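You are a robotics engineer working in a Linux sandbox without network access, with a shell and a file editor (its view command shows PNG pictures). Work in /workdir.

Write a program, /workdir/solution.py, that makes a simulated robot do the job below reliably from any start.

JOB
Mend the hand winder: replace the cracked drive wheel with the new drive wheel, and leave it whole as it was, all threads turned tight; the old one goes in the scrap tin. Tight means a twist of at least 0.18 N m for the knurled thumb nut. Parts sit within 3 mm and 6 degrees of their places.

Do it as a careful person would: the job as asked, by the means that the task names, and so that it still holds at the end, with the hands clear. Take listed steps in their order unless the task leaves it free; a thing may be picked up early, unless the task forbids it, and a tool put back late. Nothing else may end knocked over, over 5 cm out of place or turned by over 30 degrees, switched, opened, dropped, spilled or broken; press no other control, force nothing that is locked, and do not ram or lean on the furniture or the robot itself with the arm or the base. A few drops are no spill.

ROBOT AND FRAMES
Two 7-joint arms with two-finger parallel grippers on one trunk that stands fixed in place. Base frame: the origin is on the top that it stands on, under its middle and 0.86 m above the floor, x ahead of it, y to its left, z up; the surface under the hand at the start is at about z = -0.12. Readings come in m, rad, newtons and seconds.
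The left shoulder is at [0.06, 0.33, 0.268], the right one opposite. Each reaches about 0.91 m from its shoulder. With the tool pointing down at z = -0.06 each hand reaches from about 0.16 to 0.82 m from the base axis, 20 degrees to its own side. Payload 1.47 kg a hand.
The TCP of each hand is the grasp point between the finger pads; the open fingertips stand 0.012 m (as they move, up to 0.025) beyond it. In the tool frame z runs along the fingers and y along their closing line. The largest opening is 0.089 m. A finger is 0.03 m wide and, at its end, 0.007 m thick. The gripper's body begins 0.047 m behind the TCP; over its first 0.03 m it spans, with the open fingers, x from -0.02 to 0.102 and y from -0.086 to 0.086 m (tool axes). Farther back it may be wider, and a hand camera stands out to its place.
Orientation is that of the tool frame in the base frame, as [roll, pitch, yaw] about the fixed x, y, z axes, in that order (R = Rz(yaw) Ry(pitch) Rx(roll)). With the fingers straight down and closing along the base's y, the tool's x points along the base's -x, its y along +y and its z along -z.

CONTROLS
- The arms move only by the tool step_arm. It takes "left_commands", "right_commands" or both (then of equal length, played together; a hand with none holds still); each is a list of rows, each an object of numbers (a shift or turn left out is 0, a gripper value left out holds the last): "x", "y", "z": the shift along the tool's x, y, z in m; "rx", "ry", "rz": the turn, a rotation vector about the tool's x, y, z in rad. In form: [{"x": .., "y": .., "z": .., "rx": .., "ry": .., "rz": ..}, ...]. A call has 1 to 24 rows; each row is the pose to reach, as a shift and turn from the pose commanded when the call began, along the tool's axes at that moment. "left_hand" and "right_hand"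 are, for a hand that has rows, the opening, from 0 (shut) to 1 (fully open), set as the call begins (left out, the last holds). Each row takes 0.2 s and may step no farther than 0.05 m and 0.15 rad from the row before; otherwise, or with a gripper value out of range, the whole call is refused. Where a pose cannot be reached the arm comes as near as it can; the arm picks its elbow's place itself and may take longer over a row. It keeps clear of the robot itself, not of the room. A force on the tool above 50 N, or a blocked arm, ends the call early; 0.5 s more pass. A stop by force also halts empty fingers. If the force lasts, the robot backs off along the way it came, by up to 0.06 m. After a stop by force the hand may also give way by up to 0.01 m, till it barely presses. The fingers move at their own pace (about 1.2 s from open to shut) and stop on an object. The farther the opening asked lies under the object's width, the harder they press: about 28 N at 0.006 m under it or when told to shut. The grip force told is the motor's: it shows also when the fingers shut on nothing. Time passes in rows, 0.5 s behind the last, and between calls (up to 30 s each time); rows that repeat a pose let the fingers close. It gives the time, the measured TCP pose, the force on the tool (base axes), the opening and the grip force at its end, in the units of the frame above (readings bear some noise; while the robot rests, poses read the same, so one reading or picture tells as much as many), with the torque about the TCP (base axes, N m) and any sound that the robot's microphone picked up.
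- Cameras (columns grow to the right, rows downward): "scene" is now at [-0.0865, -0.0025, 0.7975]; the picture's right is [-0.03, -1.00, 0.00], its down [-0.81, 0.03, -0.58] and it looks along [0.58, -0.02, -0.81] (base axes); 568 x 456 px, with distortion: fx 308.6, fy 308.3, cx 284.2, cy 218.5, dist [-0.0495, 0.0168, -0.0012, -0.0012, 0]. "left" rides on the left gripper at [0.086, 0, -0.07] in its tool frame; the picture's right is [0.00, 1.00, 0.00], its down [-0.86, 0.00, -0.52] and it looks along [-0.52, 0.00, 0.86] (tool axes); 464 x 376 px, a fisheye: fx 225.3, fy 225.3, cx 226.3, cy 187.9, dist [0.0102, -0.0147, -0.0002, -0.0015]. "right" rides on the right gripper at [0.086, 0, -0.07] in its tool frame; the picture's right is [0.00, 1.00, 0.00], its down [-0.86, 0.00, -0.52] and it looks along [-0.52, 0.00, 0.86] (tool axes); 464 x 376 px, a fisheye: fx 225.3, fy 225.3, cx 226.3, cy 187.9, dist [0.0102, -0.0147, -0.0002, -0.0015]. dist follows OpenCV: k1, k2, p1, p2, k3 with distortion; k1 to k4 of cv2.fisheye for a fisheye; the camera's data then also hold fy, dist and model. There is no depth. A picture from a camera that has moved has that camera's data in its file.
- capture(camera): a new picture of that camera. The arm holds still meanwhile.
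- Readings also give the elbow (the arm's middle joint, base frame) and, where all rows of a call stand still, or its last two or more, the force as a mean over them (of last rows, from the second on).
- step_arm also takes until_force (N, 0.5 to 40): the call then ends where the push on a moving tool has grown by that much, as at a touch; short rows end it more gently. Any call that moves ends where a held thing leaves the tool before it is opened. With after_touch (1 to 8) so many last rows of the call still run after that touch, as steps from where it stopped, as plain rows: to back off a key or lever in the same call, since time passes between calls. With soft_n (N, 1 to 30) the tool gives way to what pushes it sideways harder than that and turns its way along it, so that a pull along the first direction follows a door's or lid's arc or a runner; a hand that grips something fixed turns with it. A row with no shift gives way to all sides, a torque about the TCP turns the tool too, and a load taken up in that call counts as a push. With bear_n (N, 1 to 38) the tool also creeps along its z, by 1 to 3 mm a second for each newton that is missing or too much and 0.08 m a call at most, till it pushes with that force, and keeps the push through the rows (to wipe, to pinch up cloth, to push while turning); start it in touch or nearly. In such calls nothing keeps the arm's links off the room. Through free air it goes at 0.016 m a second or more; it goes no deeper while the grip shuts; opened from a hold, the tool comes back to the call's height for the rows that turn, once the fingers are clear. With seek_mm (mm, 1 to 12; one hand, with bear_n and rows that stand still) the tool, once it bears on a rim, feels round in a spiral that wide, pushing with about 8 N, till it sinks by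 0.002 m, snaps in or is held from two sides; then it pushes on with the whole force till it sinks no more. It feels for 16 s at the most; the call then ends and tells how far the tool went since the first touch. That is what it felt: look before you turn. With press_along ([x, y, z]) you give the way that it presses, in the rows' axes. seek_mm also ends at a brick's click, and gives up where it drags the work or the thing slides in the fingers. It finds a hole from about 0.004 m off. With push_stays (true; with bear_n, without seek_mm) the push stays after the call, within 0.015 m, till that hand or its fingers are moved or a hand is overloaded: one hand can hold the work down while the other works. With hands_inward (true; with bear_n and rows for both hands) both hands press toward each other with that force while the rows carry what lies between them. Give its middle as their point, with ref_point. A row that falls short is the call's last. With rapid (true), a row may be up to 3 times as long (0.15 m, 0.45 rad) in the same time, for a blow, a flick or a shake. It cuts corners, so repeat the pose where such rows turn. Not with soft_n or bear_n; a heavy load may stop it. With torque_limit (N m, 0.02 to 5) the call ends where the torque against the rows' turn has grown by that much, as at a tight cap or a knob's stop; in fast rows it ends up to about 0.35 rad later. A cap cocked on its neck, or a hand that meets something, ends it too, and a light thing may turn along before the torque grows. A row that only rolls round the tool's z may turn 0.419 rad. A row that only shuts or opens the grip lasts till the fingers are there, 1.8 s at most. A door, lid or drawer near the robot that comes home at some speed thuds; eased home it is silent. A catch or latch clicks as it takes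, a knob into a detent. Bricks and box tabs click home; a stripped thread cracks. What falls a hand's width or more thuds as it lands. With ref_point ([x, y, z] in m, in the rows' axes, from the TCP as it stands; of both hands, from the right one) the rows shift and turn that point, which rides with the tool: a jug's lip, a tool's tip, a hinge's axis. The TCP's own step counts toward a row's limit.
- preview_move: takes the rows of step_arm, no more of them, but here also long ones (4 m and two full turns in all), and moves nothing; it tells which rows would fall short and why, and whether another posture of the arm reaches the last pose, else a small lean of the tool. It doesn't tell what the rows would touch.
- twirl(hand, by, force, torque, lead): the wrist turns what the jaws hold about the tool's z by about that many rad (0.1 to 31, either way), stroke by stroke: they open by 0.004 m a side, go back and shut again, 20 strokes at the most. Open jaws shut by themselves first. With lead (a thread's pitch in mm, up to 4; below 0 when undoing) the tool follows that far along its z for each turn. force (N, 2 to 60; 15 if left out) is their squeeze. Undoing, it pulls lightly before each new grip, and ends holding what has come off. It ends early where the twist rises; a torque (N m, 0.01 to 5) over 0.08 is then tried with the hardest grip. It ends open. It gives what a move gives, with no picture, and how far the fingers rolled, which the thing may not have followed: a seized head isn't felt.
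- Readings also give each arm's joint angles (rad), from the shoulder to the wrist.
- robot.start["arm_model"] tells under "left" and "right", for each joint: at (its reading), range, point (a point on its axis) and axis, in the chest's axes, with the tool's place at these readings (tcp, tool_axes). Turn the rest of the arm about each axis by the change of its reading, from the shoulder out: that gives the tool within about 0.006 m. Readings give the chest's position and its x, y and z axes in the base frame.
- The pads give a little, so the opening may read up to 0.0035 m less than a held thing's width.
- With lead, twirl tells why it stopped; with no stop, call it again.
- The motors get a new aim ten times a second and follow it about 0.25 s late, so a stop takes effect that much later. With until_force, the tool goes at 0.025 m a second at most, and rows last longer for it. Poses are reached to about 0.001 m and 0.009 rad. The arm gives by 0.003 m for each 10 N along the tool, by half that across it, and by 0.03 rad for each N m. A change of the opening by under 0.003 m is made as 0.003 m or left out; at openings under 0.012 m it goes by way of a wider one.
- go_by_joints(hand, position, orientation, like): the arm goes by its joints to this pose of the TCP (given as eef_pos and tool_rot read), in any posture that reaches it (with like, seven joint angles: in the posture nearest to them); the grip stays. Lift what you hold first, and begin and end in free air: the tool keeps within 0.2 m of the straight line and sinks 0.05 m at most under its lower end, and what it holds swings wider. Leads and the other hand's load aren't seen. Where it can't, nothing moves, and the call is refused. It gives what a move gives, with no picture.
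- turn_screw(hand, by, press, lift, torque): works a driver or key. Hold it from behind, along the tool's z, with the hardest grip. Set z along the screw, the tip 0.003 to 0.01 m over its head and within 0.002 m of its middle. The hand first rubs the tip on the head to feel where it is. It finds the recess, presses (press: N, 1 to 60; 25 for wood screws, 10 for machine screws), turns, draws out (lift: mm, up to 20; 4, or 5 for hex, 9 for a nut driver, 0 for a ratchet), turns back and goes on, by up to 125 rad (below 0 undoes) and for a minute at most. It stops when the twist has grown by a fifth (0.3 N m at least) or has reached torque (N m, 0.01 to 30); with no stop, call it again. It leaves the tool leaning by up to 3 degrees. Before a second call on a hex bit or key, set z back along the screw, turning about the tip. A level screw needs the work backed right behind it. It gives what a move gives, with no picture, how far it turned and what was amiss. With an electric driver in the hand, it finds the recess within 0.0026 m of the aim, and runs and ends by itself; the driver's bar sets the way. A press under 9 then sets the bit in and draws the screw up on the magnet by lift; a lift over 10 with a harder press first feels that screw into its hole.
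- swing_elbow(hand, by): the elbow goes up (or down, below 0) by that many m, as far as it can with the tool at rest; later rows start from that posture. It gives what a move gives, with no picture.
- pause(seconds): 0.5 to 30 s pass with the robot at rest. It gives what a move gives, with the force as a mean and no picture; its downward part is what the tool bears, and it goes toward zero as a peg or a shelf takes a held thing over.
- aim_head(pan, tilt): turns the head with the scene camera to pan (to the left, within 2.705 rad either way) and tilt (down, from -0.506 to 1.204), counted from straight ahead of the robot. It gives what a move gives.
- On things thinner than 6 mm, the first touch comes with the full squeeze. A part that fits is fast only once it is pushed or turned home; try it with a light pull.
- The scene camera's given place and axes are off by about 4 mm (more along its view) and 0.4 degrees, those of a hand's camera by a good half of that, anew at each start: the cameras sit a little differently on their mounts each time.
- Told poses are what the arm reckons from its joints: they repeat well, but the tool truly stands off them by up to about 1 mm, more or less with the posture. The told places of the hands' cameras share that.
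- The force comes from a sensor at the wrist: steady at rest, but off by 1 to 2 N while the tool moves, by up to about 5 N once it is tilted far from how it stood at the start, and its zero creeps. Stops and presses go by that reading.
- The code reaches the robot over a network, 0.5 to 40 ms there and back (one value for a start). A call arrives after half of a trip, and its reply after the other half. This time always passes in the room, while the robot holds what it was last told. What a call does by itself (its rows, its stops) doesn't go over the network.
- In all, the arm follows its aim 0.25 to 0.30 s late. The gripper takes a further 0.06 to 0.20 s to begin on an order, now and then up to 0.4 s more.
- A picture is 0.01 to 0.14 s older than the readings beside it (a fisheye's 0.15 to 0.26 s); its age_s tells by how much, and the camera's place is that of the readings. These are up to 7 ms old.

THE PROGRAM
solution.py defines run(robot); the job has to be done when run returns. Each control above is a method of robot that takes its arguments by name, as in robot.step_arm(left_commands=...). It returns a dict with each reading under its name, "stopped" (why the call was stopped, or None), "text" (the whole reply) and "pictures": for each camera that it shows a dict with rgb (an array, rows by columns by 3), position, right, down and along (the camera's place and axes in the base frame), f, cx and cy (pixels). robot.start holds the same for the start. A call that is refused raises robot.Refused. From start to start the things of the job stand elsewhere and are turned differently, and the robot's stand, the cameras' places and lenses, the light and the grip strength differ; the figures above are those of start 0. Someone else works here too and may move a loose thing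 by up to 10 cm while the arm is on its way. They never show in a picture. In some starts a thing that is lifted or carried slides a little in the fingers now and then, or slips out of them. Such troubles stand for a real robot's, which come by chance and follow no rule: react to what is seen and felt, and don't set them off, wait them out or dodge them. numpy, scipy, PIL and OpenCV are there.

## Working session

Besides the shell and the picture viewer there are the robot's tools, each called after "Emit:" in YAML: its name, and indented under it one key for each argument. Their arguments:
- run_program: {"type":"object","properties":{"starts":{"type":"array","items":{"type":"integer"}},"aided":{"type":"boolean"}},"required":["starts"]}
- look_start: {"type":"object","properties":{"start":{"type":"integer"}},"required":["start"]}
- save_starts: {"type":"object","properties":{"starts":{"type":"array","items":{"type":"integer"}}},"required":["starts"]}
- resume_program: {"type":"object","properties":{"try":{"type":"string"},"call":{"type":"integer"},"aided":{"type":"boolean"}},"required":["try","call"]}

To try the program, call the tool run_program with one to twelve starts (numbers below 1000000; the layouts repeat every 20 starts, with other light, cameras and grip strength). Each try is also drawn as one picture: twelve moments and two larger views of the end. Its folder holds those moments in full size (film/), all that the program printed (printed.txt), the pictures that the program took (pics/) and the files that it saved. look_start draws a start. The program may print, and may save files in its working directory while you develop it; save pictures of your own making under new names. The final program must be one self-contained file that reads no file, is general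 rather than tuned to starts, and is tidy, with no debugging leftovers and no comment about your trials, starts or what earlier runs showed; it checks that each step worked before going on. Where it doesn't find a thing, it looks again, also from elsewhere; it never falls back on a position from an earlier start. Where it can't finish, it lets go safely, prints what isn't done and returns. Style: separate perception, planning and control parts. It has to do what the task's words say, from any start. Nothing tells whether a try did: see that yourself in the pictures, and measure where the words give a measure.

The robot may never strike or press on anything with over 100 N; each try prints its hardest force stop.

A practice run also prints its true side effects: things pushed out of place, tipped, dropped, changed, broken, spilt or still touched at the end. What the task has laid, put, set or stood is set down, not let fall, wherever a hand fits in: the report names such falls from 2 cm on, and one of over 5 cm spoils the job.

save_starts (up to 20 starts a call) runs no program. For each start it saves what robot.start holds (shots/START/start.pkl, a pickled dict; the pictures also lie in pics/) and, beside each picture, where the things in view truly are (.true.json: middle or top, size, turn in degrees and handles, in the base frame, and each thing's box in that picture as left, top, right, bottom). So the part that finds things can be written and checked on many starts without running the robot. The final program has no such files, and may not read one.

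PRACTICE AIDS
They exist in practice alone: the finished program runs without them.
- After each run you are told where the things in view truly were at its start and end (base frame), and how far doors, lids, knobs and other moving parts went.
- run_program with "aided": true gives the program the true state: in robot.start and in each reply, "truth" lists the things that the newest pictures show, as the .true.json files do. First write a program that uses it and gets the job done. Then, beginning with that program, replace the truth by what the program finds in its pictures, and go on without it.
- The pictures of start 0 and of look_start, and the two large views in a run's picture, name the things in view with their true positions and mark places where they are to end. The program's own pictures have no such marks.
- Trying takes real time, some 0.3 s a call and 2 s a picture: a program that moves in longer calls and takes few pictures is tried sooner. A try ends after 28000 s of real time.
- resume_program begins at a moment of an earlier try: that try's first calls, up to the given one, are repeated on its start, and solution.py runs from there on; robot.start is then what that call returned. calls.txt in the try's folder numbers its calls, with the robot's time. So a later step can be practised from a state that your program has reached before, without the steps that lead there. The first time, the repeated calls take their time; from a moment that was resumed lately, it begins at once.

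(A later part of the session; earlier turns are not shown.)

```bash
cd /workdir; cat src/e_find.py src/f_bench.py src/g_plan.py
```

```text
def lattice(radius, spacing):
    """Level shifts that cover a square about the origin."""
    steps = np.arange(-round(radius / spacing), round(radius / spacing) + 1) * spacing
    return np.array([(x, y, 0.0) for x in steps for y in steps])


def match(view, body, others, shifts):
    """For each level shift of the body, how well its edges and colours match (0 to 1)."""
    points, normals, owner = outline_seen(view, body, others)
    if len(points) < 20:
        return np.zeros(len(shifts))
    some = np.linspace(0, len(points) - 1, min(len(points), 70)).astype(int)
    points, owner = points[some], owner[some]
    _, across = in_picture(view, body.pose, points, normals[some])
    pixels = view.project(apply(body.pose, points) + shifts[:, None])
    last = np.array(view.rgb.shape[1::-1]) - 1
    (columns, rows), (inner_columns, inner_rows) = (
        np.moveaxis(np.clip(np.rint(p), 0, last).astype(int), -1, 0)
        for p in (pixels, pixels - (2.5 if view.fisheye else 1.5) * across))
    direction = np.rint(np.arctan2(across[:, 1], across[:, 0]) * 8 / np.pi).astype(int) % 8
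    colour = np.empty(rows.shape)
    for k in set(owner):
        on = owner == k
        colour[:, on] = view.likeness[body.solids[k].colour][inner_rows[:, on], inner_columns[:, on]]
    edge = view.edges[direction, rows, columns]
    return np.mean(view.shows(pixels) * (0.15 + 0.85 * colour) * (0.2 + 0.8 * edge), axis=1)


def search(view, solids, guesses, radius, others=(), likely=None):
    """The best match of the solids within `radius` of any guessed pose: (score, pose).

    `likely` weighs places, from 0 to 1.
    """
    best = 0.0, guesses[0]
    for guess in guesses:
        distance = np.linalg.norm(guess[:3, 3] - view.eye)
        cell = min(radius, 0.08 * distance)
        shifts = lattice(cell, 1.5 * distance / view.focal[0])
        for centre in lattice(radius - 0.01 * cell, 2 * cell):
            pose = shifted(guess, centre)
            weights = likely(pose[:3, 3] + shifts) if likely else 1.0
            if np.max(weights) > best[0]:
                scores = weights * match(view, Body(solids, pose), others, shifts)
                if scores.max() > best[0]:
                    best = scores.max(), shifted(pose, shifts[scores.argmax()])
    return best


def turned(pose, angles):
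    """The pose turned in place about the vertical by each of the angles."""
    return [frame(pose[:3, 3], turn(UP * angle) @ pose[:3, :3]) for angle in angles]


def find_winder(view, solids):
    """The whole winder anywhere within the arms' reach, found by its blue base."""
    count, labels = cv2.connectedComponents((view.likeness["blue"] > 0.5).astype(np.uint8))
    sizes = np.bincount(labels.ravel())
    found = []
    for label in [k for k in np.argsort(-sizes) if k > 0 and sizes[k] > 40][:12]:
        pixels = np.argwhere(labels == label)[:, ::-1]
        guesses = []
        for level in np.arange(-0.35, 0.25, 0.05):
            points = view.on_level(pixels, level + 0.01)
            way = np.linalg.svd(points - points.mean(axis=0), full_matrices=False)[2][0]
            if 0.12 < np.ptp(points @ way) < 0.28 and np.linalg.norm(points.mean(axis=0)) < 1.0:
                guess = upright(points.mean(axis=0) - 0.01 * UP, np.arctan2(way[1], way[0]))
                guesses += turned(guess, [k + side for k in (-0.12, 0, 0.12) for side in (0, np.pi)])
        if guesses:
            body = Body(solids, search(view, solids, guesses, 0.06)[1], (0.03, 0.03, 0.05, 0, 0, 0.2))
            fit([view], [body], (3, 3, 2, 2, 2))
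            found.append((match(view, body, (), np.zeros((1, 3)))[0], body.pose))
    return max(found, key=lambda f: f[0], default=(0.0, None))


def circle(count):
    return np.arange(count) * 2 * np.pi / count


STANDING = (0.004, 0.004, 0, 0, 0, 0.08)      # slack of a thing that stands on a known level
PLAY = (0.0007, 0.0007, 0, 0, 0, 0.005)       # slack of a part on its seat
LEANING = (0.004, 0.004, 0.003, 0.2, 0.2, 0)  # slack of a wheel that hangs over an edge
GRIPPED = (0.002, 0.002, 0, 0, 0, 0.03)       # slack of a part that the fingers have just shut on
SLIDING = (0.003, 0.003, 0.004, 0.02, 0.02, 0.1)


class Bench:
    """What is known of the things on the bench, kept up to date from pictures."""

    def __init__(self):
        self.parts = winder_parts()
        self.winder = self.board = self.tin = None

    @property
    def level(self):
        return self.winder[2, 3]

    def seated_parts(self):
        return [p for p in self.parts.values() if p.seated]

    def winder_solids(self):
        return BASE + [s for p in self.seated_parts() for s in p.on_seat()]

    def loose_bodies(self, but=None):
        bodies = [Body(p.solids, p.pose) for p in self.parts.values()
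                  if p is not but and not p.seated and p.pose is not None]
        return bodies + ([] if self.tin is None or but is TIN else [Body(TIN, self.tin)])

    def bodies(self, but=None):
        """All that is known to stand on the bench or to be held, but for one thing."""
        return [Body(BASE, self.winder), *self.loose_bodies(but),
                *[Body(p.solids, p.pose) for p in self.seated_parts() if p is not but]]

    def move_winder(self, pose):
        self.winder = pose
        for part in self.seated_parts():
            part.pose = pose @ part.seat

    def off_board(self, points):
        """How far each point lies outside the board's edge; below 0 inside it."""
        return np.max(np.abs(apply(inverse(self.board), points)[..., :2]) - BOARD_HALF, axis=-1)

    def spot_winder(self, view):
        """Find the winder roughly, from afar."""
        score, pose = find_winder(view, self.winder_solids())
        if score > 0.45:
            self.move_winder(pose)
        return score > 0.45

    def range_winder(self, view):
        """Find the winder's place and height with a hand's camera."""
        solids = self.winder_solids()
        guesses = [guess for z in np.arange(-0.06, 0.061, 0.02)
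                   for guess in turned(shifted(self.winder, z * UP), (-0.05, 0, 0.05))]
        body = Body(solids, search(view, solids, guesses, 0.05)[1], (0.01, 0.01, 0.02, 0, 0, 0.1))
        fit([view], [body])
        if body.support > 0.6:
            self.move_winder(body.pose)
        return body.support > 0.6

    def calibrate(self, views):
        """The error of a hand camera's mount, from views of the winder all round; or None."""
        solids, mount = self.winder_solids(), np.zeros(6)
        body = Body(solids, self.winder, STANDING)
        fit(views, [body, *self.loose_bodies()], (10, 8, 6, 5, 4, 3, 2, 2), mount)
        if body.support < 0.65:
            return None
        self.move_winder(body.pose)
        return mount

    def see_winder(self, view):
        """Update the winder and the parts on it; False if the picture doesn't show it."""
        solids, others = self.winder_solids(), self.loose_bodies()
        for angles, radius in (((-0.04, 0, 0.04), 0.008), (circle(60), 0.12)):
            score, pose = search(view, solids, turned(self.winder, angles), radius, others)
            whole = Body(solids, pose, STANDING)
            fit([view], [whole, *others])
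            if whole.support > 0.55 and score > 0.3:
                base = Body(BASE, whole.pose, PLAY)
                seated = [Body(p.solids, whole.pose @ p.seat, PLAY) for p in self.seated_parts()]
                fit([view], [base, *seated, *others], (2, 2))
                self.winder = base.pose
                for part, body in zip(self.seated_parts(), seated):
                    part.pose = body.pose
                return True
        return False

    def height_over_seat(self, view, part):
        """How far a part stands above its seat; None if it isn't seen about there."""
        others, seat = self.bodies(part), self.winder @ part.seat
        guesses = [shifted(seat, z * UP) for z in np.arange(0, part.rim + 0.002, 0.002)]
        score, pose = search(view, part.solids, guesses, 0.001, others)
        body = Body(part.solids, pose, (0.0005, 0.0005, 0.003, 0, 0, 0.05))
        fit([view], [body, *others], (3, 2, 2))
        return body.pose[2, 3] - seat[2, 3] if body.support > 0.45 and score > 0.3 else None

    def vacant(self, others):
        """A test for places on or near the board that none of the other things takes up."""
        def test(points):
            clear = np.min([body.beside(points) for body in others], axis=0) > 0.008
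            return clear & (self.off_board(points) < 0.1)
        return test

    def see_layout(self, view):
        """Find the board, the tin and the new wheel in a head picture of the known winder."""
        solids = self.winder_solids()
        winder = Body(solids, search(view, solids, [self.winder], 0.03)[1], STANDING)
        fit([view], [winder], (2, 2, 2))
        view.pose = shifted(view.pose, self.winder[:3, 3] - winder.pose[:3, 3])
        board = Body(BOARD, search(view, BOARD, turned(self.winder, circle(120)[:60]), 0.07)[1],
                     (0.02, 0.02, 0, 0, 0, 0.05))
        fit([view], [board], (4, 3, 2, 2))
        if board.support < 0.45:
            return False
        self.board = board.pose
        return self.spot_tin(view) & self.spot_part(view, self.parts["new"])

    def spot_tin(self, view):
        others = self.bodies(TIN)
        score, pose = search(view, TIN, turned(self.board, circle(36)[:9]), 0.4, others,
                             lambda points: self.vacant(others)(points) & (self.off_board(points) < 0))
        if score > 0.6:
            self.tin = pose
        return score > 0.6

    def see_tin(self, view):
        others = self.bodies(TIN)
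        for angles, radius in (((-0.1, 0, 0.1), 0.015), (circle(48)[:12], 0.13)):
            score, pose = search(view, TIN, turned(self.tin, angles), radius, others,
                                 self.vacant([Body(BASE, self.winder)]))
            body = Body(TIN, pose, STANDING)
            fit([view], [body, *others])
            if score > 0.55 and body.support > 0.65:
                self.tin = body.pose
                return True
        return False

    def stances(self, part, pose):
        """The ways in which a part may stand upright on the board at a pose's place."""
        standing = upright([*pose[:2, 3], self.level], yaw_of(pose))
        return turned(standing, circle(60)[:30] - np.pi / 2) if part.solids is PLATE else [standing]

    def spot_part(self, view, part):
        """Find a loose part roughly, anywhere about the board, in a picture from afar."""
        others = self.bodies(part)
        centre = self.board if part.pose is None else frame(self.board[:3, 3], part.pose[:3, :3])

        def likely(points):
            return self.vacant(others)(points) * (1 - 0.5 * ramp(self.off_board(points), 0.025, 0.05))

        score, pose = search(view, part.solids, self.stances(part, centre), 0.42, others, likely)
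        if score > 0.35:
            part.pose = pose
        return score > 0.35

    def see_part(self, view, part):
        """Update a loose part's pose; False if the picture doesn't show it."""
        others = self.bodies(part)
        for guesses, radius in (([part.pose], 0.015), (self.stances(part, part.pose), 0.13)):
            score, pose = search(view, part.solids, guesses, radius, others, self.vacant(others))
            if part.solids is CRANK:
                score, pose = search(view, CRANK, turned(pose, circle(36)), 0.003, others)
            elif part.slim and self.off_board(pose[:3, 3]) > -0.008:
                score, pose = search(view, part.solids, self.edge_stances(pose), 0.02, others)
            body = Body(part.solids, pose, LEANING if lean_of(pose) > 0.1 else STANDING)
            fit([view], [body, *others])
            if score > 0.3 and body.support > 0.5:
                part.pose = body.pose
                return True
        return False

    def edge_stances(self, pose):
        """How a part may stand about the board's edge: on the board, leaning, or on the table."""
        place, off = pose[:3, 3], self.off_board(pose[:3, 3])
        outward = unit(np.array([self.off_board(place + 0.001 * axis) - off for axis in np.eye(3)]))
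        stances = [(0, 0)] * int(off < 0.01) + [(BOARD_THICK, 0)] * int(off > 0.012)
        stances += [(0.002, lean) for lean in (0.22, 0.33, 0.44) if off < 0.035]
        return [frame([*place[:2], self.level - drop], turn(np.cross(UP, outward) * lean))
                for drop, lean in stances]

    def see_held(self, view, part, in_hand, slack):
        """A held part's pose in the tool's frame, starting from a guess; None if it isn't seen."""
        body = Body(part.solids, view.tool @ in_hand, slack)
        fit([view], [body], (6, 5, 4, 3, 2, 2))
        return inverse(view.tool) @ body.pose if body.support > 0.4 else None

    def see_grip(self, view, part):
        """Note how a part that still stands at its known height sits between the fingers."""
        in_hand = self.see_held(view, part, part.in_hand, GRIPPED)
        part.in_hand = part.in_hand if in_hand is None else in_hand
        part.looks = self.see_held(view, part, part.in_hand, SLIDING)

    def see_slide(self, view, part):
        """Follow a held part that has slid in the fingers since the last picture of it."""
        if part.looks is not None:
            looks = self.see_held(view, part, part.looks, SLIDING)
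            if looks is None:
                return False
            change = looks @ inverse(part.looks)
            if np.abs(apply(looks, part.corners) - apply(part.looks, part.corners)).max() > 0.0009:
                part.in_hand, part.looks = change @ part.in_hand, looks
        return True


# ======================================================================================
# Planning
# ======================================================================================

FINGERS_DOWN = np.diag([1.0, -1.0, -1.0])
WRIST = 0.247          # from the TCP back to the wrist
ROOM_A_SIDE = 0.010    # between an open finger and the part


def hand_down(position, yaw, pitch=0.0):
    """A tool pose with its camera toward `yaw`; `pitch` lifts the camera's side."""
    return frame(position, turn(UP * yaw) @ FINGERS_DOWN @ turn([0, pitch, 0]))


def wrist_from(shoulder, tool):
    return tool[:3, 3] - WRIST * tool[:3, 2] - shoulder


def bearing(shoulder, tool):
    out = wrist_from(shoulder, tool)
    return np.arctan2(out[1], out[0])


def roll_at(shoulder, tool):
    """How far the hand's camera is turned from straight away from the shoulder."""
    return wrap(yaw_of(tool) - bearing(shoulder, tool))


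def strain(shoulder, tool):
    """How awkward a tool pose is for the arm; infinite if it is out of reach."""
    out = wrist_from(shoulder, tool)
    distance, roll = np.linalg.norm(out[:2]), abs(roll_at(shoulder, tool))
    stretch = np.hypot(distance - 0.076, out[2])
    if stretch > 0.635 or distance < 0.19 or roll > 2.6:
        return np.inf
    lean = np.arccos(np.clip(-tool[2, 2], -1, 1))
    return (4 * ramp(stretch, 0.56, 0.635) ** 2 + 4 * ramp(distance, 0.3, 0.19) ** 2
            + 0.6 * (roll / 2.6) ** 4 + 3 * lean)


def hand_underside(gap):
    """Points on the faces of the hand that look down, in the tool's frame."""
    boxes = [(s.at, s.half, s.top - 0.001) for s in finger_solids(gap)]
    boxes.append(((0.041, 0), (0.061, 0.086), -0.047))
    return np.array([(at[0] + x, at[1] + y, z) for at, half, z in boxes
                     for x in np.linspace(-half[0], half[0], int(half[0] / 0.006) + 2)
                     for y in np.linspace(-half[1], half[1], int(half[1] / 0.006) + 2)])


def crowding(bench, obstacles, hand):
    """How near points of a hand come to things or to what stands beyond the board."""
    nearest = 1.0
    for body in obstacles:
        if np.linalg.norm(hand.mean(axis=0) - body.pose[:3, 3]) < 0.3:
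            local = apply(inverse(body.pose), hand)
            for solid in body.solids:
                above = np.maximum(local[:, 2] - solid.top, 0)
                nearest = min(nearest, np.hypot(solid.beside(local), 4 * above).min())
    if nearest < 0.003:
        return np.inf
    return 5 * ramp(nearest, 0.015, 0) ** 2 + 15 * max(bench.off_board(hand).max(), 0)


def grips(part):
    """Tool poses, in the part's frame, in which the fingers can take it."""
    reach = fingertip(part.width) - 0.01
    for yaw in circle(2 if part.solids is PLATE else 24):
        for pitch in (0, 0.2, 0.4, 0.6) if part.slim else (0,):
            pads = hand_down((0, 0, part.tips + 0.01), yaw, pitch)
            yield shifted(pads, -reach * pads[:3, 2])


def hand_cost(bench, shoulder, part, tool, obstacles):
    cost = strain(shoulder, tool)
    if np.isfinite(cost):
        cost += crowding(bench, obstacles, apply(tool, hand_underside(part.width + 2 * ROOM_A_SIDE)))
    return cost


def seat_poses(bench, part, shoulder=None):
    """The poses in which a part may go on; a held nut goes on with the wrist wound back."""
    seat = bench.winder @ part.seat
    poses = [seat] if part.keeps_turn else turned(seat, circle(24))
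    if part.solids is NUT and shoulder is not None:
        return [pose for pose in poses if 2.0 < roll_at(shoulder, pose @ inverse(part.in_hand)) < 2.6]
    return poses


def tin_poses(bench):
    return turned(shifted(bench.tin, TIN_FLOOR * UP), circle(24))


def best_pose(bench, shoulder, part, grip, poses):
    """Of several poses for a held part, the easiest for the hand: (cost, pose)."""
    obstacles = [b for b in bench.bodies(part) if not (b.solids is TIN and part.solids is OLD_WHEEL)]
    costs = [hand_cost(bench, shoulder, part, pose @ grip, obstacles)
             + 0.1 * abs(np.sin(yaw_of(pose @ grip) - yaw_of(bench.winder))) for pose in poses]
    return min(costs), poses[int(np.argmin(costs))]


def best_grip(bench, shoulder, part, targets=()):
    """The easiest grip that suits a part where it is and at one of its targets: (cost, grip)."""
    options = sorted(((best_pose(bench, shoulder, part, grip, [part.pose])[0], k, grip)
                      for k, grip in enumerate(grips(part))), key=lambda option: option[:2])
    best = np.inf, None
    for cost, _, grip in options:
        if cost < best[0]:
            cost += best_pose(bench, shoulder, part, grip, targets)[0] if targets else 0
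            best = (cost, grip) if cost < best[0] else best
    return best


def free_spot(bench, shoulder, part, grip, reserved=()):
    """A pose on the board at which a part held in this grip can be set down; or None."""
    obstacles = bench.bodies(part) + list(reserved)
    places = apply(bench.board, lattice(BOARD_HALF[0], 0.02))
    places = places[bench.off_board(places) < -0.03]
    places[:, 2] = bench.level
    options = []
    for k, angle in enumerate(circle(4)):
        axes = upright((0, 0, 0), yaw_of(bench.winder) + angle)
        points = apply(axes, part.corners[::2]) + places[:, None]
        room = np.min([body.beside(points) for body in obstacles], axis=(0, 2))
        inside = -bench.off_board(points).max(axis=1)
        for place, a, b in zip(places, room, inside):
            if a > 0.02 and b > 0.012:
                pose = shifted(axes, place)
                cost = (4 * ramp(a, 0.055, 0.02) ** 2 + ramp(b, 0.04, 0.012) + 0.2 * (k > 0)
                        + 2 * apart(pose, bench.winder))
                options.append((cost + strain(shoulder, pose @ grip), cost, pose))
    best = np.inf, None
    for least, cost, pose in sorted(options, key=lambda option: option[0]):
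        if least < best[0]:
            cost += hand_cost(bench, shoulder, part, pose @ grip, obstacles)
            best = (cost, pose) if cost < best[0] else best
    return best[1]


def parking_spot(bench, shoulder, part):
    """A free spot for a held part that leaves room for the long plate, while that is still on."""
    plate, reserved = bench.parts["plate"], []
    if plate.seated and not bench.parts["new"].seated:
        grip = min(grips(plate), key=lambda grip: strain(shoulder, plate.pose @ grip))
        reserved = [free_spot(bench, shoulder, plate, grip)]
    return free_spot(bench, shoulder, part, inverse(part.in_hand),
                     [Body(PLATE, pose) for pose in reserved if pose is not None])


def insertion_trials(part):
    """Shifts and turns off the seen place of a seat, in tool axes, in the order to try them."""
    shifts = [(0, 0), (-1.3, 0), (1.3, 0), (0, -1.3), (0, 1.3), (-1.5, -1.5), (1.5, 1.5), (-1.5, 1.5), (1.5, -1.5)]
    trials = [np.array([x, y, 0, 0, 0, 0]) * 0.001 for x, y in shifts]
    if part.solids is PLATE:
        trials[3:3] = [np.array([0, 0, 0, 0, 0, yaw]) for yaw in (0.012, -0.012)]
    return trials


def crank_presses(crank):
    """Tool poses with the shut fingertips on the crank's hub, a little away from its knob."""
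    return [crank.pose @ hand_down((-0.005, 0, CRANK[1].top + fingertip(0)), yaw) for yaw in circle(2)]


def safe_height(bench, tool, held=None):
    """The TCP's height at which the hand, and what it holds, passes over all things."""
    below = fingertip(0) + 0.016 * np.hypot(*tool[:2, 2])
    if held is not None:
        foot = apply(tool @ held.in_hand, held.corners)[:, 2].min()
        below = max(below, tool[2, 3] - foot)
    return max(body.top for body in bench.bodies(held)) + 0.012 + below


def turning_place(bench, start, end):
    """A place between two poses at which the hand can swing round over the board."""
    middle = apply(inverse(bench.board), (start[:3, 3] + end[:3, 3]) / 2)
    middle[:2] = np.clip(middle[:2], 0.12 - BOARD_HALF, BOARD_HALF - 0.12)
    return apply(bench.board, middle)


def carried_to(shoulder, tool, place):
    """The tool's pose at another place, with the wrist rolled and bent as before."""
    moved = frame(place, tool[:3, :3])
    return turned(moved, [bearing(shoulder, moved) - bearing(shoulder, tool)])[0]


def straight(start, end, step, swing):
    """Rows from one pose to another; `swing` tells which way round the vertical they turn."""
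    rest = rotvec(start[:3, :3].T @ turn(-swing * UP) @ end[:3, :3])
    shift = end[:3, 3] - start[:3, 3]
    count = int(max(np.linalg.norm(shift) / step, (abs(swing) + np.linalg.norm(rest)) / 0.14)) + 1
    return [frame(start[:3, 3] + shift * t, turn(swing * t * UP) @ start[:3, :3] @ turn(rest * t))
            for t in np.arange(1, count + 1) / count]
```

```bash
cd /workdir; cat src/h_arm.py src/y_debug.py
```

```text
# ======================================================================================
# Control
# ======================================================================================

FULL_GAP = 0.0888
FULL_ROLL = 2.95       # how far the wrist rolls either way


class Arm:
    """One arm with its gripper and its camera."""

    def __init__(self, robot, readings, side):
        self.robot, self.readings, self.side = robot, readings, side
        model = robot.start["arm_model"][side]
        self.shoulder = np.add(model["point"][1], robot.start["chest position"])
        self.roll_sign = np.sign(model["axis"][6][2])
        self.mount = None    # the error of the camera's mount, once it is known
        self.held = None
        self.snaps = 0       # how often something was heard to snap home

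    def reading(self, name):
        return np.array(self.readings[f"{self.side}_{name}"])

    @property
    def pose(self):
        return frame(self.reading("eef_pos"), Rotation.from_euler("xyz", self.reading("tool_rot")).as_matrix())

    @property
    def gap(self):
        return self.reading("finger_gap")

    @property
    def load(self):
        return -self.reading("contact_force")[2]

    @property
    def roll(self):
        return self.roll_sign * self.reading("joint angles")[6]

    def step(self, rows, gap=None, **options):
        """Play rows of shifts and turns; True if they ended at the force or twist asked."""
        options[f"{self.side}_commands"] = [dict(zip(("x", "y", "z", "rx", "ry", "rz"), map(float, row)))
                                            for row in rows]
        if gap is not None:
            options[f"{self.side}_hand"] = float(min(gap / FULL_GAP, 1))
        self.readings.update(self.robot.step_arm(**options))
        self.snaps += "snap" in self.readings["text"].partition("heard")[2]
        part, stopped = self.held, self.readings["stopped"]
        if part:
            part.pose = self.pose @ part.in_hand
            if self.gap < part.width - 0.006:
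                self.held = None
                raise Trouble(f"the {part.name} slipped out of the fingers")
        if stopped and "asked" not in stopped:
            raise Trouble(stopped)
        return bool(stopped)

    def move(self, goal, step=0.04, gap=None, **options):
        """Go straight to a pose, swinging the way round that the wrist allows."""
        start = self.pose
        swing = (roll_at(self.shoulder, goal) - self.roll
                 + wrap(bearing(self.shoulder, goal) - bearing(self.shoulder, start)))
        swing += wrap(yaw_of(goal) - yaw_of(start) - swing)
        poses = straight(start, goal, step, swing)
        for first in range(0, len(poses), 24):
            rows = [inverse(self.pose) @ pose for pose in poses[first:first + 24]]
            if self.step([[*row[:3, 3], *rotvec(row[:3, :3])] for row in rows], gap, **options):
                return True
        return False

    def feel(self, goal, force=5):
        """Go gently to a pose; True if something stops the hand on the way."""
        distance = np.linalg.norm(goal[:3, 3] - self.pose[:3, 3])
        return self.move(goal, max(distance / 20, 0.002), until_force=force)

    def spin(self, angle, rise=0.0, **options):
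        """Roll the hand anticlockwise as seen from above, rising as it goes."""
        count = int(abs(angle) / 0.41) + 1
        return self.step(np.outer(np.arange(1, count + 1) / count, (0, 0, -rise, 0, 0, -angle)), **options)

    def open(self, gap):
        self.held = None
        self.step([np.zeros(6)], gap)

    def shut_on(self, part):
        self.step([np.zeros(6)], 0)
        if abs(self.gap - part.width) > 0.004:
            raise Trouble(f"the fingers did not close on the {part.name}")

    def tighten(self, torque):
        """Turn a gripped nut on, by a turn at most; True if it took the twist.  It ends open."""
        self.readings.update(self.robot.twirl(hand=self.side, by=6, force=30, torque=torque, lead=1))
        return "torque asked" in (self.readings["stopped"] or "")

    def raise_elbow(self):
        """Bring the elbow back up if it has swung to one side, where it would hang low."""
        out = unit(np.cross(UP, wrist_from(self.shoulder, self.pose)))
        if abs((self.reading("elbow") - self.shoulder) @ out) > 0.08:
            self.readings.update(self.robot.swing_elbow(hand=self.side, by=0.2))

    def look(self):
        self.step([np.zeros(6)])
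        view = View(self.robot.capture(camera=self.side)["pictures"][self.side], self.pose, self.gap)
        return view if self.mount is None else view.remount(self.mount)


# ---- dev only
import pickle as _pk, time as _time, traceback as _tb
_LOG = []; _F = open('steps.txt', 'w'); _S = {'n': 0, 't': 0, 'truth': {}}
def _p(*a):
    print(f"[{_S['n']} {_S['t']:.0f}s]", *a); print('##', *a, file=_F, flush=True)
def _mm(v): return np.round(np.asarray(v) * 1e3, 1).tolist()
class _Proxy:
    def __init__(s, r): s._r = r; s.start = r.start; s.Refused = r.Refused
    def __getattr__(s, name):
        f = getattr(s._r, name)
        def g(**kw):
            r = f(**kw); _S['n'] += 1; _S['t'] = r.get('time', _S['t'])
            h = 'left' if 'left_commands' in kw else 'right' if 'right_commands' in kw else kw.get('hand', _S.get('h', 'left')); _S['h'] = h
            if name == 'capture':
                _S['truth'] = {}
                for t in r.get('truth', []):
                    if 'centre' in t and 'size' in t: _S['truth'].setdefault(t['name'], []).append(t)
                c = kw['camera']; R = _S.get('last', {})
                e = dict(name=f"{_S['n']}", cam=c, pic=r['pictures'][c], truth=r.get('truth'), time=_S['t'], where=[x.name for x in _tb.extract_stack()[-5:-1]])
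                if c != 'scene': e.update(p=np.array(R[c + '_eef_pos']), R=Rotation.from_euler('xyz', R[c + '_tool_rot']).as_matrix(), gap=R[c + '_finger_gap'])
                j = _S.get('job')
                if j:
                    b = j.bench; e['bench'] = dict(winder=b.winder, board=b.board, tin=b.tin, parts={k: {a: getattr(p, a) for a in ('seat', 'seated', 'pose', 'in_hand', 'looks')} for k, p in b.parts.items()}, mount={a.side: a.mount for a in j.arms}, held=[k for k, p in b.parts.items() if j.arm and p is j.arm.held])
                _LOG.append(e); print(_S['n'], 'capture', c, e['where'], file=_F)
                return r
            _S['last'] = r
            rows = kw.get(h + '_commands', [])
            ex = ' | '.join(l for l in r['text'].split('\n') if not l.startswith(('time', 'left_', 'right_', 'chest', 'head pan', 'left joints allow', 'right joints allow', 'stops so far')))
            o = {k: (round(v, 3) if isinstance(v, float) else v) for k, v in kw.items() if 'commands' not in k}
            print(_S['n'], f"{r['time']:.1f}", name, h[0], len(rows), [round(v, 4) for v in rows[-1].values()] if rows else '', o, '->', r[h + '_eef_pos'], r[h + '_tool_rot'], 'q7', r[h + '_joint angles'][6], 'el', r[h + '_elbow'], 'F', r[h + '_contact_force'], 'T', r[h + '_wrist_torque'], 'gap', r[h + '_finger_gap'], ex.replace('the force on the tool changed by as much as was asked', 'TOUCH').replace("the commanded pose now lies on the row's line", ''), file=_F, flush=True)
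            if ex and ('asked' not in ex or 'heard' in ex) and name == 'step_arm' and 'pop' not in ex: _p('TEXT', ex[:60])
            return r
        return g
_TN = {'winding core': ('winding core', 0.031), 'hand crank': ('hand crank', 0.019), 'bridge plate': ('bridge plate', 0.004), 'cracked drive wheel': ('cracked drive wheel', 0.026), 'new drive wheel': ('drive wheel', 0.026)}
def _err(part, pose):
    n, h = _TN.get(part.name, ('knurled thumb nut', 0.008)); ts = _S['truth'].get(n)
    if not ts or pose is None: return ''
    c = apply(pose, [0, 0, h]); t = min(ts, key=lambda t: np.linalg.norm(c - t['centre']))
    return f"err {_mm(c - t['centre'])} yaw {np.degrees(yaw_of(pose)):.1f}/{t['yaw']} tilt {np.degrees(lean_of(pose)):.0f}/{t['tilt']}"
def _hook(cls, name, after):
    f = getattr(cls, name)
    def g(s, *a, **k):
        t = _time.process_time(); r = f(s, *a, **k); x = after(s, r, *a)
        if x is not None: print('##', name, x, f'cpu {_time.process_time() - t:.1f}', file=_F, flush=True)
        return r
    setattr(cls, name, g)
def _werr(b):
    t = _S['truth'].get('winder base')
    return f"{_mm(b.winder[:3, 3])} {np.degrees(yaw_of(b.winder)):.2f} " + (f"err {_mm(b.winder[:2, 3] - t[0]['centre'][:2])} {t[0]['yaw']}" if t else '')
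_hook(Bench, 'see_winder', lambda b, r, v: (r, _werr(b)))
_hook(Bench, 'range_winder', lambda b, r, v: (r, _werr(b)))
_hook(Bench, 'calibrate', lambda b, r, v: (None if r is None else _mm(r), _werr(b)))
_hook(Bench, 'see_layout', lambda b, r, v: (r, [None if x is None else _mm(x[:2, 3]) for x in (b.board, b.tin, b.parts['new'].pose)]))
_hook(Bench, 'see_tin', lambda b, r, v: (r, _mm(b.tin[:2, 3])))
_hook(Bench, 'see_part', lambda b, r, v, p: (r, p.name, _mm(p.pose[:3, 3]), _err(p, p.pose)))
_hook(Bench, 'height_over_seat', lambda b, r, v, p: (p.name, None if r is None else _mm(r)))
_hook(Bench, 'see_held', lambda b, r, v, p, g, sl: (p.name, None if r is None else (_mm((r - g)[:3, 3]), _mm(rotvec(r[:3, :3] @ g[:3, :3].T))), _err(p, None if r is None else v.tool @ r)))
_hook(Bench, 'see_slide', lambda b, r, v, p: (r, p.name, _err(p, v.tool @ p.in_hand)))
_init = Job.__init__
def _i(s, r): _init(s, r); _S['job'] = s
Job.__init__ = _i
for _n in ('take_off', 'scrap', 'put_on', 'insert', 'recover'):
    def _w(f, n):
        def g(s, *a):
            x = (n, a[0].name if a else '')
            _p(*x) if n == 'recover' else print('##', *x, file=_F)
            return f(s, *a)
        return g
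    setattr(Job, _n, _w(getattr(Job, _n), _n))
_tinit = Trouble.__init__
class _Halt(BaseException): pass
def _ti(s, m):
    _tinit(s, m); _p('TROUBLE', m[:80]); j = _S.get('job')
    if j and j.arm and not _S.get('busy'):
        _S['busy'] = True
        j.robot.capture(camera='scene'); j.robot.capture(camera=j.arm.side)
        if _HALT and ('slipped' in m or 'left the tool' in m):
            j.arm.held = None; j.arm.move(shifted(j.arm.pose, 0.1 * UP)); j.arm.look(); j.rest(j.arm); j.head_view(j.bench.board[:3, 3]); raise _Halt
        _S['busy'] = False
_HALT = True
Trouble.__init__ = _ti
_run = run
def run(robot):
    try: _run(_Proxy(robot))
    except _Halt: pass
    finally:
        _p('end'); _pk.dump(_LOG, open('log.pkl', 'wb')); _F.close()
```

```bash
cd /workdir; cat src/i_job.py
```

```text
# ======================================================================================
# The job
# ======================================================================================

CRUISE = 0.36          # above the board; clears the leaflet that stands beside it
LEAD = 0.001 / (2 * np.pi)    # how far a nut rises for each rad that it is undone
ON_THREAD = 0.006      # how far above its seat a nut comes off its thread
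TIGHT = 0.28           # the twist aimed at, with a margin over the 0.18 N m asked


def at_height(pose, z, way=UP):
    return shifted(pose, way * (z - pose[2, 3]) / way[2])


class Job:
    def __init__(self, robot):
        self.robot, self.bench = robot, Bench()
        readings = dict(robot.start)
        self.arms = [Arm(robot, readings, side) for side in ("left", "right")]
        self.arm = None    # the one at work; the other rests aside
        self.cruise = max(arm.pose[2, 3] for arm in self.arms) + 0.1

    def steps(self):
        core, crank, nut_a, nut_b, plate, old, new = self.bench.parts.values()
        return [("find the winder and the things beside it", self.survey, None),
                *[(f"take off the {p.name}", self.take_off, p) for p in (core, crank, nut_a, nut_b, plate)],
                (f"put the {old.name} in the scrap tin", self.scrap, old),
                *[(f"put on the {p.name}", self.put_on, p) for p in (new, plate, nut_a, nut_b, crank, core)]]

    # ---- getting about

    def rest(self, arm):
        """Lift an arm and draw it aside, out of the head's view of the board."""
        if arm is self.arm and self.bench.board is not None:
            place = turning_place(self.bench, arm.pose, frame(arm.shoulder))
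            self.go_over(hand_down(place, bearing(arm.shoulder, hand_down(place, 0))))
        arm.move(at_height(arm.pose, self.cruise), gap=FULL_GAP)
        aside = arm.shoulder + [0.3, 0.15 * np.sign(arm.shoulder[1]), 0]
        arm.move(at_height(hand_down(aside, 0), self.cruise))
        arm.raise_elbow()
        self.arm = None

    def use(self, arm):
        """Bring an arm in over the board, and the other one out of its way."""
        if arm is not self.arm:
            if self.arm:
                self.rest(self.arm)
            place = turning_place(self.bench, arm.pose, arm.pose)
            tool = hand_down(place, bearing(arm.shoulder, hand_down(place, 0)))
            arm.move(at_height(tool, self.cruise))
            self.arm = arm
            arm.raise_elbow()
            self.go_over(tool)
        if arm.mount is None:
            self.calibrate()

    def go_over(self, tool, way=UP, gap=None):
        """Bring the hand, passing over all things, to where it can come down to a pose."""
        arm = self.arm
        height = max(safe_height(self.bench, pose, arm.held) for pose in (arm.pose, tool))
        goal = at_height(tool, height, way)
        if arm.pose[2, 3] < height - 0.003:
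            arm.move(at_height(arm.pose, height))
        if abs(roll_at(arm.shoulder, goal) - arm.roll) > 0.6:
            place = [*turning_place(self.bench, arm.pose, goal)[:2], height]
            for pose in (arm.pose, goal):
                arm.move(carried_to(arm.shoulder, pose, place))
        arm.move(goal, gap=gap)
        arm.raise_elbow()

    def choose_arm(self, part, targets=()):
        """Bring in the arm that takes a part best; gives that arm's grip."""
        options = [(best_grip(self.bench, arm.shoulder, part, targets), arm) for arm in self.arms]
        (_, grip), arm = min(options, key=lambda option: option[0][0] + 0.6 * (option[1] is not self.arm))
        if grip is None:
            raise Trouble(f"no hand can reach the {part.name}")
        self.use(arm)
        return grip

    # ---- looking

    def head_view(self, at=None):
        if at is not None:
            way = at - self.robot.start["pictures"]["scene"]["position"]
            self.robot.aim_head(pan=float(np.arctan2(way[1], way[0])),
                                tilt=float(min(np.arctan2(-way[2], np.hypot(*way[:2])), 1.2)))
        return View(self.robot.capture(camera="scene")["pictures"]["scene"])

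    def survey(self, _):
        bench = self.bench
        for arm in self.arms:
            self.rest(arm)
        if not any(bench.spot_winder(self.head_view(np.array([x, y, 0])))
                   for x, y in ((0.45, 0), (0.4, 0.35), (0.4, -0.35), (0.75, 0))):
            raise Trouble("the winder is not in sight")
        overview = self.head_view(bench.winder[:3, 3])
        self.cruise = bench.level + CRUISE
        arm = self.arm = min(self.arms, key=lambda arm: apart(frame(arm.shoulder), bench.winder))
        self.touch_winder()
        if not bench.see_layout(overview):
            raise Trouble("the board, the tin or the new wheel is not in sight")
        self.use(arm)

    def touch_winder(self):
        """Find the winder from near by, and its exact height by a touch on the core."""
        arm, bench = self.arm, self.bench
        core = bench.parts["core"]
        yaw = min(yaw_of(bench.winder) + circle(2),
                  key=lambda yaw: strain(arm.shoulder, hand_down(bench.winder[:3, 3], yaw)))
        arm.move(at_height(hand_down(bench.winder[:3, 3], yaw), self.cruise))
        arm.raise_elbow()
        for height in (0.25, 0.18):
            arm.move(hand_down(bench.winder[:3, 3] + height * UP, yaw))
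            if not bench.range_winder(arm.look()):
                raise Trouble("the hand's camera does not show the winder")
        touch = hand_down(core.pose[:3, 3] + (core.corners[:, 2].max() + fingertip(0)) * UP, yaw)
        arm.move(shifted(touch, 0.03 * UP))
        arm.step([np.zeros(6)], 0)
        if not arm.feel(shifted(touch, -0.015 * UP), 2.5):
            raise Trouble("the winder is not where it was seen")
        bench.move_winder(shifted(bench.winder, (arm.pose[2, 3] - touch[2, 3]) * UP))
        self.cruise = bench.level + CRUISE
        arm.move(shifted(arm.pose, 0.02 * UP))

    def calibrate(self):
        """Measure how the camera sits on the hand, by looking at the winder from all sides."""
        arm = self.arm
        place = turning_place(self.bench, self.bench.winder, self.bench.winder)
        out = (place - arm.shoulder) * [1, 1, 0]
        place -= unit(out) * max(np.linalg.norm(out) - 0.66, 0)
        self.go_over(hand_down(place, np.arctan2(out[1], out[0])), gap=FULL_GAP)
        views = []
        for roll in (-2.4, -0.8, 0.8, 2.4):
            arm.spin(roll - arm.roll)
            views.append(arm.look())
        arm.spin(-arm.roll)
        arm.mount = self.bench.calibrate(views)
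        if arm.mount is None:
            raise Trouble("the hand's camera does not show the winder")

    def find(self, part):
        """Look at a part that the hand stands over."""
        bench, view = self.bench, self.arm.look()
        if part.seated and bench.see_winder(view):
            return
        if not part.seated and bench.see_part(view, part):
            return
        self.rest(self.arm)
        view = self.head_view(bench.board[:3, 3])
        bench.spot_part(view, part)
        raise Trouble(f"the {part.name} is not where it was")

    # ---- handling

    def take(self, part, targets=()):
        """Grip a part where it is and lift it clear."""
        for _ in range(4):
            grip = self.choose_arm(part, targets)
            expected = part.pose
            self.go_over(expected @ grip, expected[:3, 2], part.width + 2 * ROOM_A_SIDE)
            self.find(part)
            if np.abs(apply(part.pose, part.corners) - apply(expected, part.corners)).max() < 0.012:
                break
        else:
            raise Trouble(f"the {part.name} does not stay in one place")
        arm, axis = self.arm, part.pose[:3, 2]
        tool = part.pose @ grip
        arm.move(at_height(tool, arm.pose[2, 3], axis))
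        if arm.feel(shifted(tool, 0.006 * axis)) or arm.feel(tool):
            raise Trouble(f"the fingers met something on their way to the {part.name}")
        arm.shut_on(part)
        part.in_hand = inverse(arm.pose) @ part.pose
        part.in_hand[1, 3] = 0
        if part.seated and part.solids is NUT:
            self.unscrew(part)
        self.bench.see_grip(arm.look(), part)
        start, arm.held = arm.pose, part
        if arm.feel(shifted(start, (part.rim + 0.003) * axis), part.pull) or arm.load > 8:
            arm.feel(start)
            raise Trouble(f"the {part.name} does not come free")
        part.seated = False

    def check_grip(self, view):
        part = self.arm.held
        if not self.bench.see_slide(view, part):
            raise Trouble(f"the {part.name} has shifted in the fingers")

    def let_go(self):
        arm, part = self.arm, self.arm.held
        arm.open(part.width + 2 * ROOM_A_SIDE)
        arm.move(at_height(arm.pose, safe_height(self.bench, arm.pose)))

    def set_down(self, pose):
        """Lower the held part, which is right above a pose, till it stands there."""
        arm, part = self.arm, self.arm.held
        tool = pose @ inverse(part.in_hand)
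        touched = arm.feel(shifted(tool, 0.005 * UP)) or arm.feel(shifted(tool, -0.006 * UP), 3)
        if not touched or part.pose[2, 3] > pose[2, 3] + 0.004:
            raise Trouble(f"the {part.name} did not come to stand where it should")
        part.pose = at_height(part.pose, pose[2, 3])
        self.let_go()

    def park(self):
        """Stand the held part on a free place of the board."""
        arm, bench, part = self.arm, self.bench, self.arm.held
        spot = parking_spot(bench, arm.shoulder, part)
        if spot is None:
            raise Trouble(f"there is no room for the {part.name}")
        self.go_over(spot @ inverse(part.in_hand))
        self.check_grip(arm.look())
        self.set_down(spot)
        self.find(part)

    def take_off(self, part):
        if part.seated:
            self.take(part)
            self.park()

    def peek(self, targets, see):
        """Hold the part beside its target so that both show; gives the target as seen."""
        arm, part = self.arm, self.arm.held
        aside = frame((0, 0.045, 0) if part.solids is PLATE else (-0.04, 0, 0))
        for _ in range(4):
            poses = targets()
            cost, expected = best_pose(self.bench, arm.shoulder, part, inverse(part.in_hand), poses)
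            if not np.isfinite(cost):
                raise Trouble(f"the hand cannot bring the {part.name} to its place")
            self.go_over(expected @ inverse(part.in_hand) @ aside)
            view = arm.look()
            self.check_grip(view)
            if not see(view):
                raise Trouble(f"the place of the {part.name} is not in sight")
            target = min(targets(), key=lambda pose: abs(wrap(yaw_of(pose) - yaw_of(expected))))
            if apart(target, expected) < 0.012 and abs(wrap(yaw_of(target) - yaw_of(expected))) < 0.15:
                self.go_over(target @ inverse(part.in_hand))
                return target
        raise Trouble(f"the place of the {part.name} keeps moving")

    def scrap(self, part):
        bench = self.bench
        self.take(part, tin_poses(bench))
        self.set_down(self.peek(lambda: tin_poses(bench), bench.see_tin))

    def put_on(self, part):
        bench = self.bench
        self.take_off(part)
        self.take(part, seat_poses(bench, part))
        seat = self.peek(lambda: seat_poses(bench, part, self.arm.shoulder), bench.see_winder)
        snaps = self.arm.snaps
        self.insert(part, seat)
        part.seat = inverse(bench.winder) @ seat
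        part.seated = True
        if part.solids is NUT:
            self.screw_on(part)
        self.arm.held = part
        self.let_go()
        if part.solids is CRANK:
            self.press_home(part)
            if self.arm.snaps == snaps:
                raise Trouble(f"the {part.name} did not snap home")
        view = self.arm.look()
        height = bench.height_over_seat(view, part) if bench.see_winder(view) else None
        if height is None or height > 0.003:
            raise Trouble(f"the {part.name} is not seen to sit on its place")

    def insert(self, part, seat):
        """Lower a held part over its shaft or studs, feeling round if it meets their tops."""
        arm = self.arm
        nut = part.solids is NUT
        home = ON_THREAD + 0.0015 if nut else 0.0025
        for miss in insertion_trials(part):
            tool = nudged(seat, miss, arm.pose) @ inverse(part.in_hand)
            for over in (0.008, 0.0045, 0.0015):
                arm.feel(shifted(tool, (part.rim + over) * UP))
            arm.feel(shifted(tool, -0.005 * UP), 3 if nut else 9)
            if part.pose[2, 3] - seat[2, 3] < home:
                return
            arm.feel(shifted(tool, (part.rim + 0.008) * UP), 15)
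            self.check_grip(arm.look())
        raise Trouble(f"the {part.name} does not go on")

    def press_home(self, crank):
        """Push on the crank's hub with shut fingers."""
        arm = self.arm
        tool = min(crank_presses(crank), key=lambda tool: abs(roll_at(arm.shoulder, tool) - arm.roll))
        self.go_over(tool)
        arm.step([np.zeros(6)], 0)
        arm.feel(shifted(tool, 0.005 * UP))
        arm.feel(shifted(tool, -0.016 * UP), 30)
        arm.feel(shifted(tool, 0.02 * UP), 10)
        self.go_over(tool, gap=FULL_GAP)

    # ---- the thumb nuts

    def nut_height(self, nut):
        """How far above its seat the hand is set to hold a nut."""
        return (self.arm.pose @ nut.in_hand - self.bench.winder @ nut.seat)[2, 3]

    def stroke(self, roll, **options):
        """Turn a gripped nut till the wrist has this roll, following its thread."""
        angle = roll - self.arm.roll
        return self.arm.spin(angle, LEAD * angle, **options)

    def regrip(self, nut, roll):
        """Let go of a nut on its stud, roll the wrist back and take the nut again."""
        arm, height = self.arm, self.nut_height(nut)
        arm.open(nut.width + 0.008)
        arm.spin(roll - arm.roll, np.clip(height, 0, ON_THREAD) - height)
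        arm.shut_on(nut)

    def unscrew(self, nut):
        """Undo a gripped nut till a light pull shows that it is off its thread."""
        arm = self.arm
        for _ in range(14):
            self.stroke(FULL_ROLL)
            if self.nut_height(nut) > ON_THREAD - 0.0008:
                if not arm.move(shifted(arm.pose, 0.004 * UP), 0.001, until_force=3):
                    return
            self.regrip(nut, -FULL_ROLL)
        raise Trouble(f"the {nut.name} does not come off")

    def screw_on(self, nut):
        """Run a nut that is held on its stud down the thread, and tighten it."""
        arm = self.arm
        arm.step([(0, 0, 0.001, 0, 0, 0)])
        for _ in range(14):
            if self.stroke(-FULL_ROLL, torque_limit=0.08) and arm.tighten(TIGHT):
                return
            self.regrip(nut, FULL_ROLL)
        raise Trouble(f"the {nut.name} does not get tight")

    # ---- when something has gone wrong

    def recover(self):
        """Get the hand free and clear, with nothing in it."""
        arm = self.arm
        if arm is None:
            return
        if arm.held and not arm.held.seated:
            self.park()
        else:
            arm.open(min(arm.gap + 0.015, FULL_GAP))
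            arm.move(at_height(arm.pose, max(arm.pose[2, 3], safe_height(self.bench, arm.pose))))


def run(robot):
    job = Job(robot)
    steps = job.steps()
    failures = 0
    while steps and failures < 4:
        what, action, part = steps[0]
        try:
            if failures:
                job.recover()
            action(part)
            steps, failures = steps[1:], 0
        except (Trouble, robot.Refused) as trouble:
            print(f"Trouble as I tried to {what}: {trouble}")
            failures += 1
    try:
        if steps:
            job.recover()
        if job.arm:
            job.rest(job.arm)
    except (Trouble, robot.Refused) as trouble:
        print(f"The hand could not be cleared: {trouble}")
    print("Not done: " + "; ".join(step[0] for step in steps) if steps else "The winder is mended.")
```

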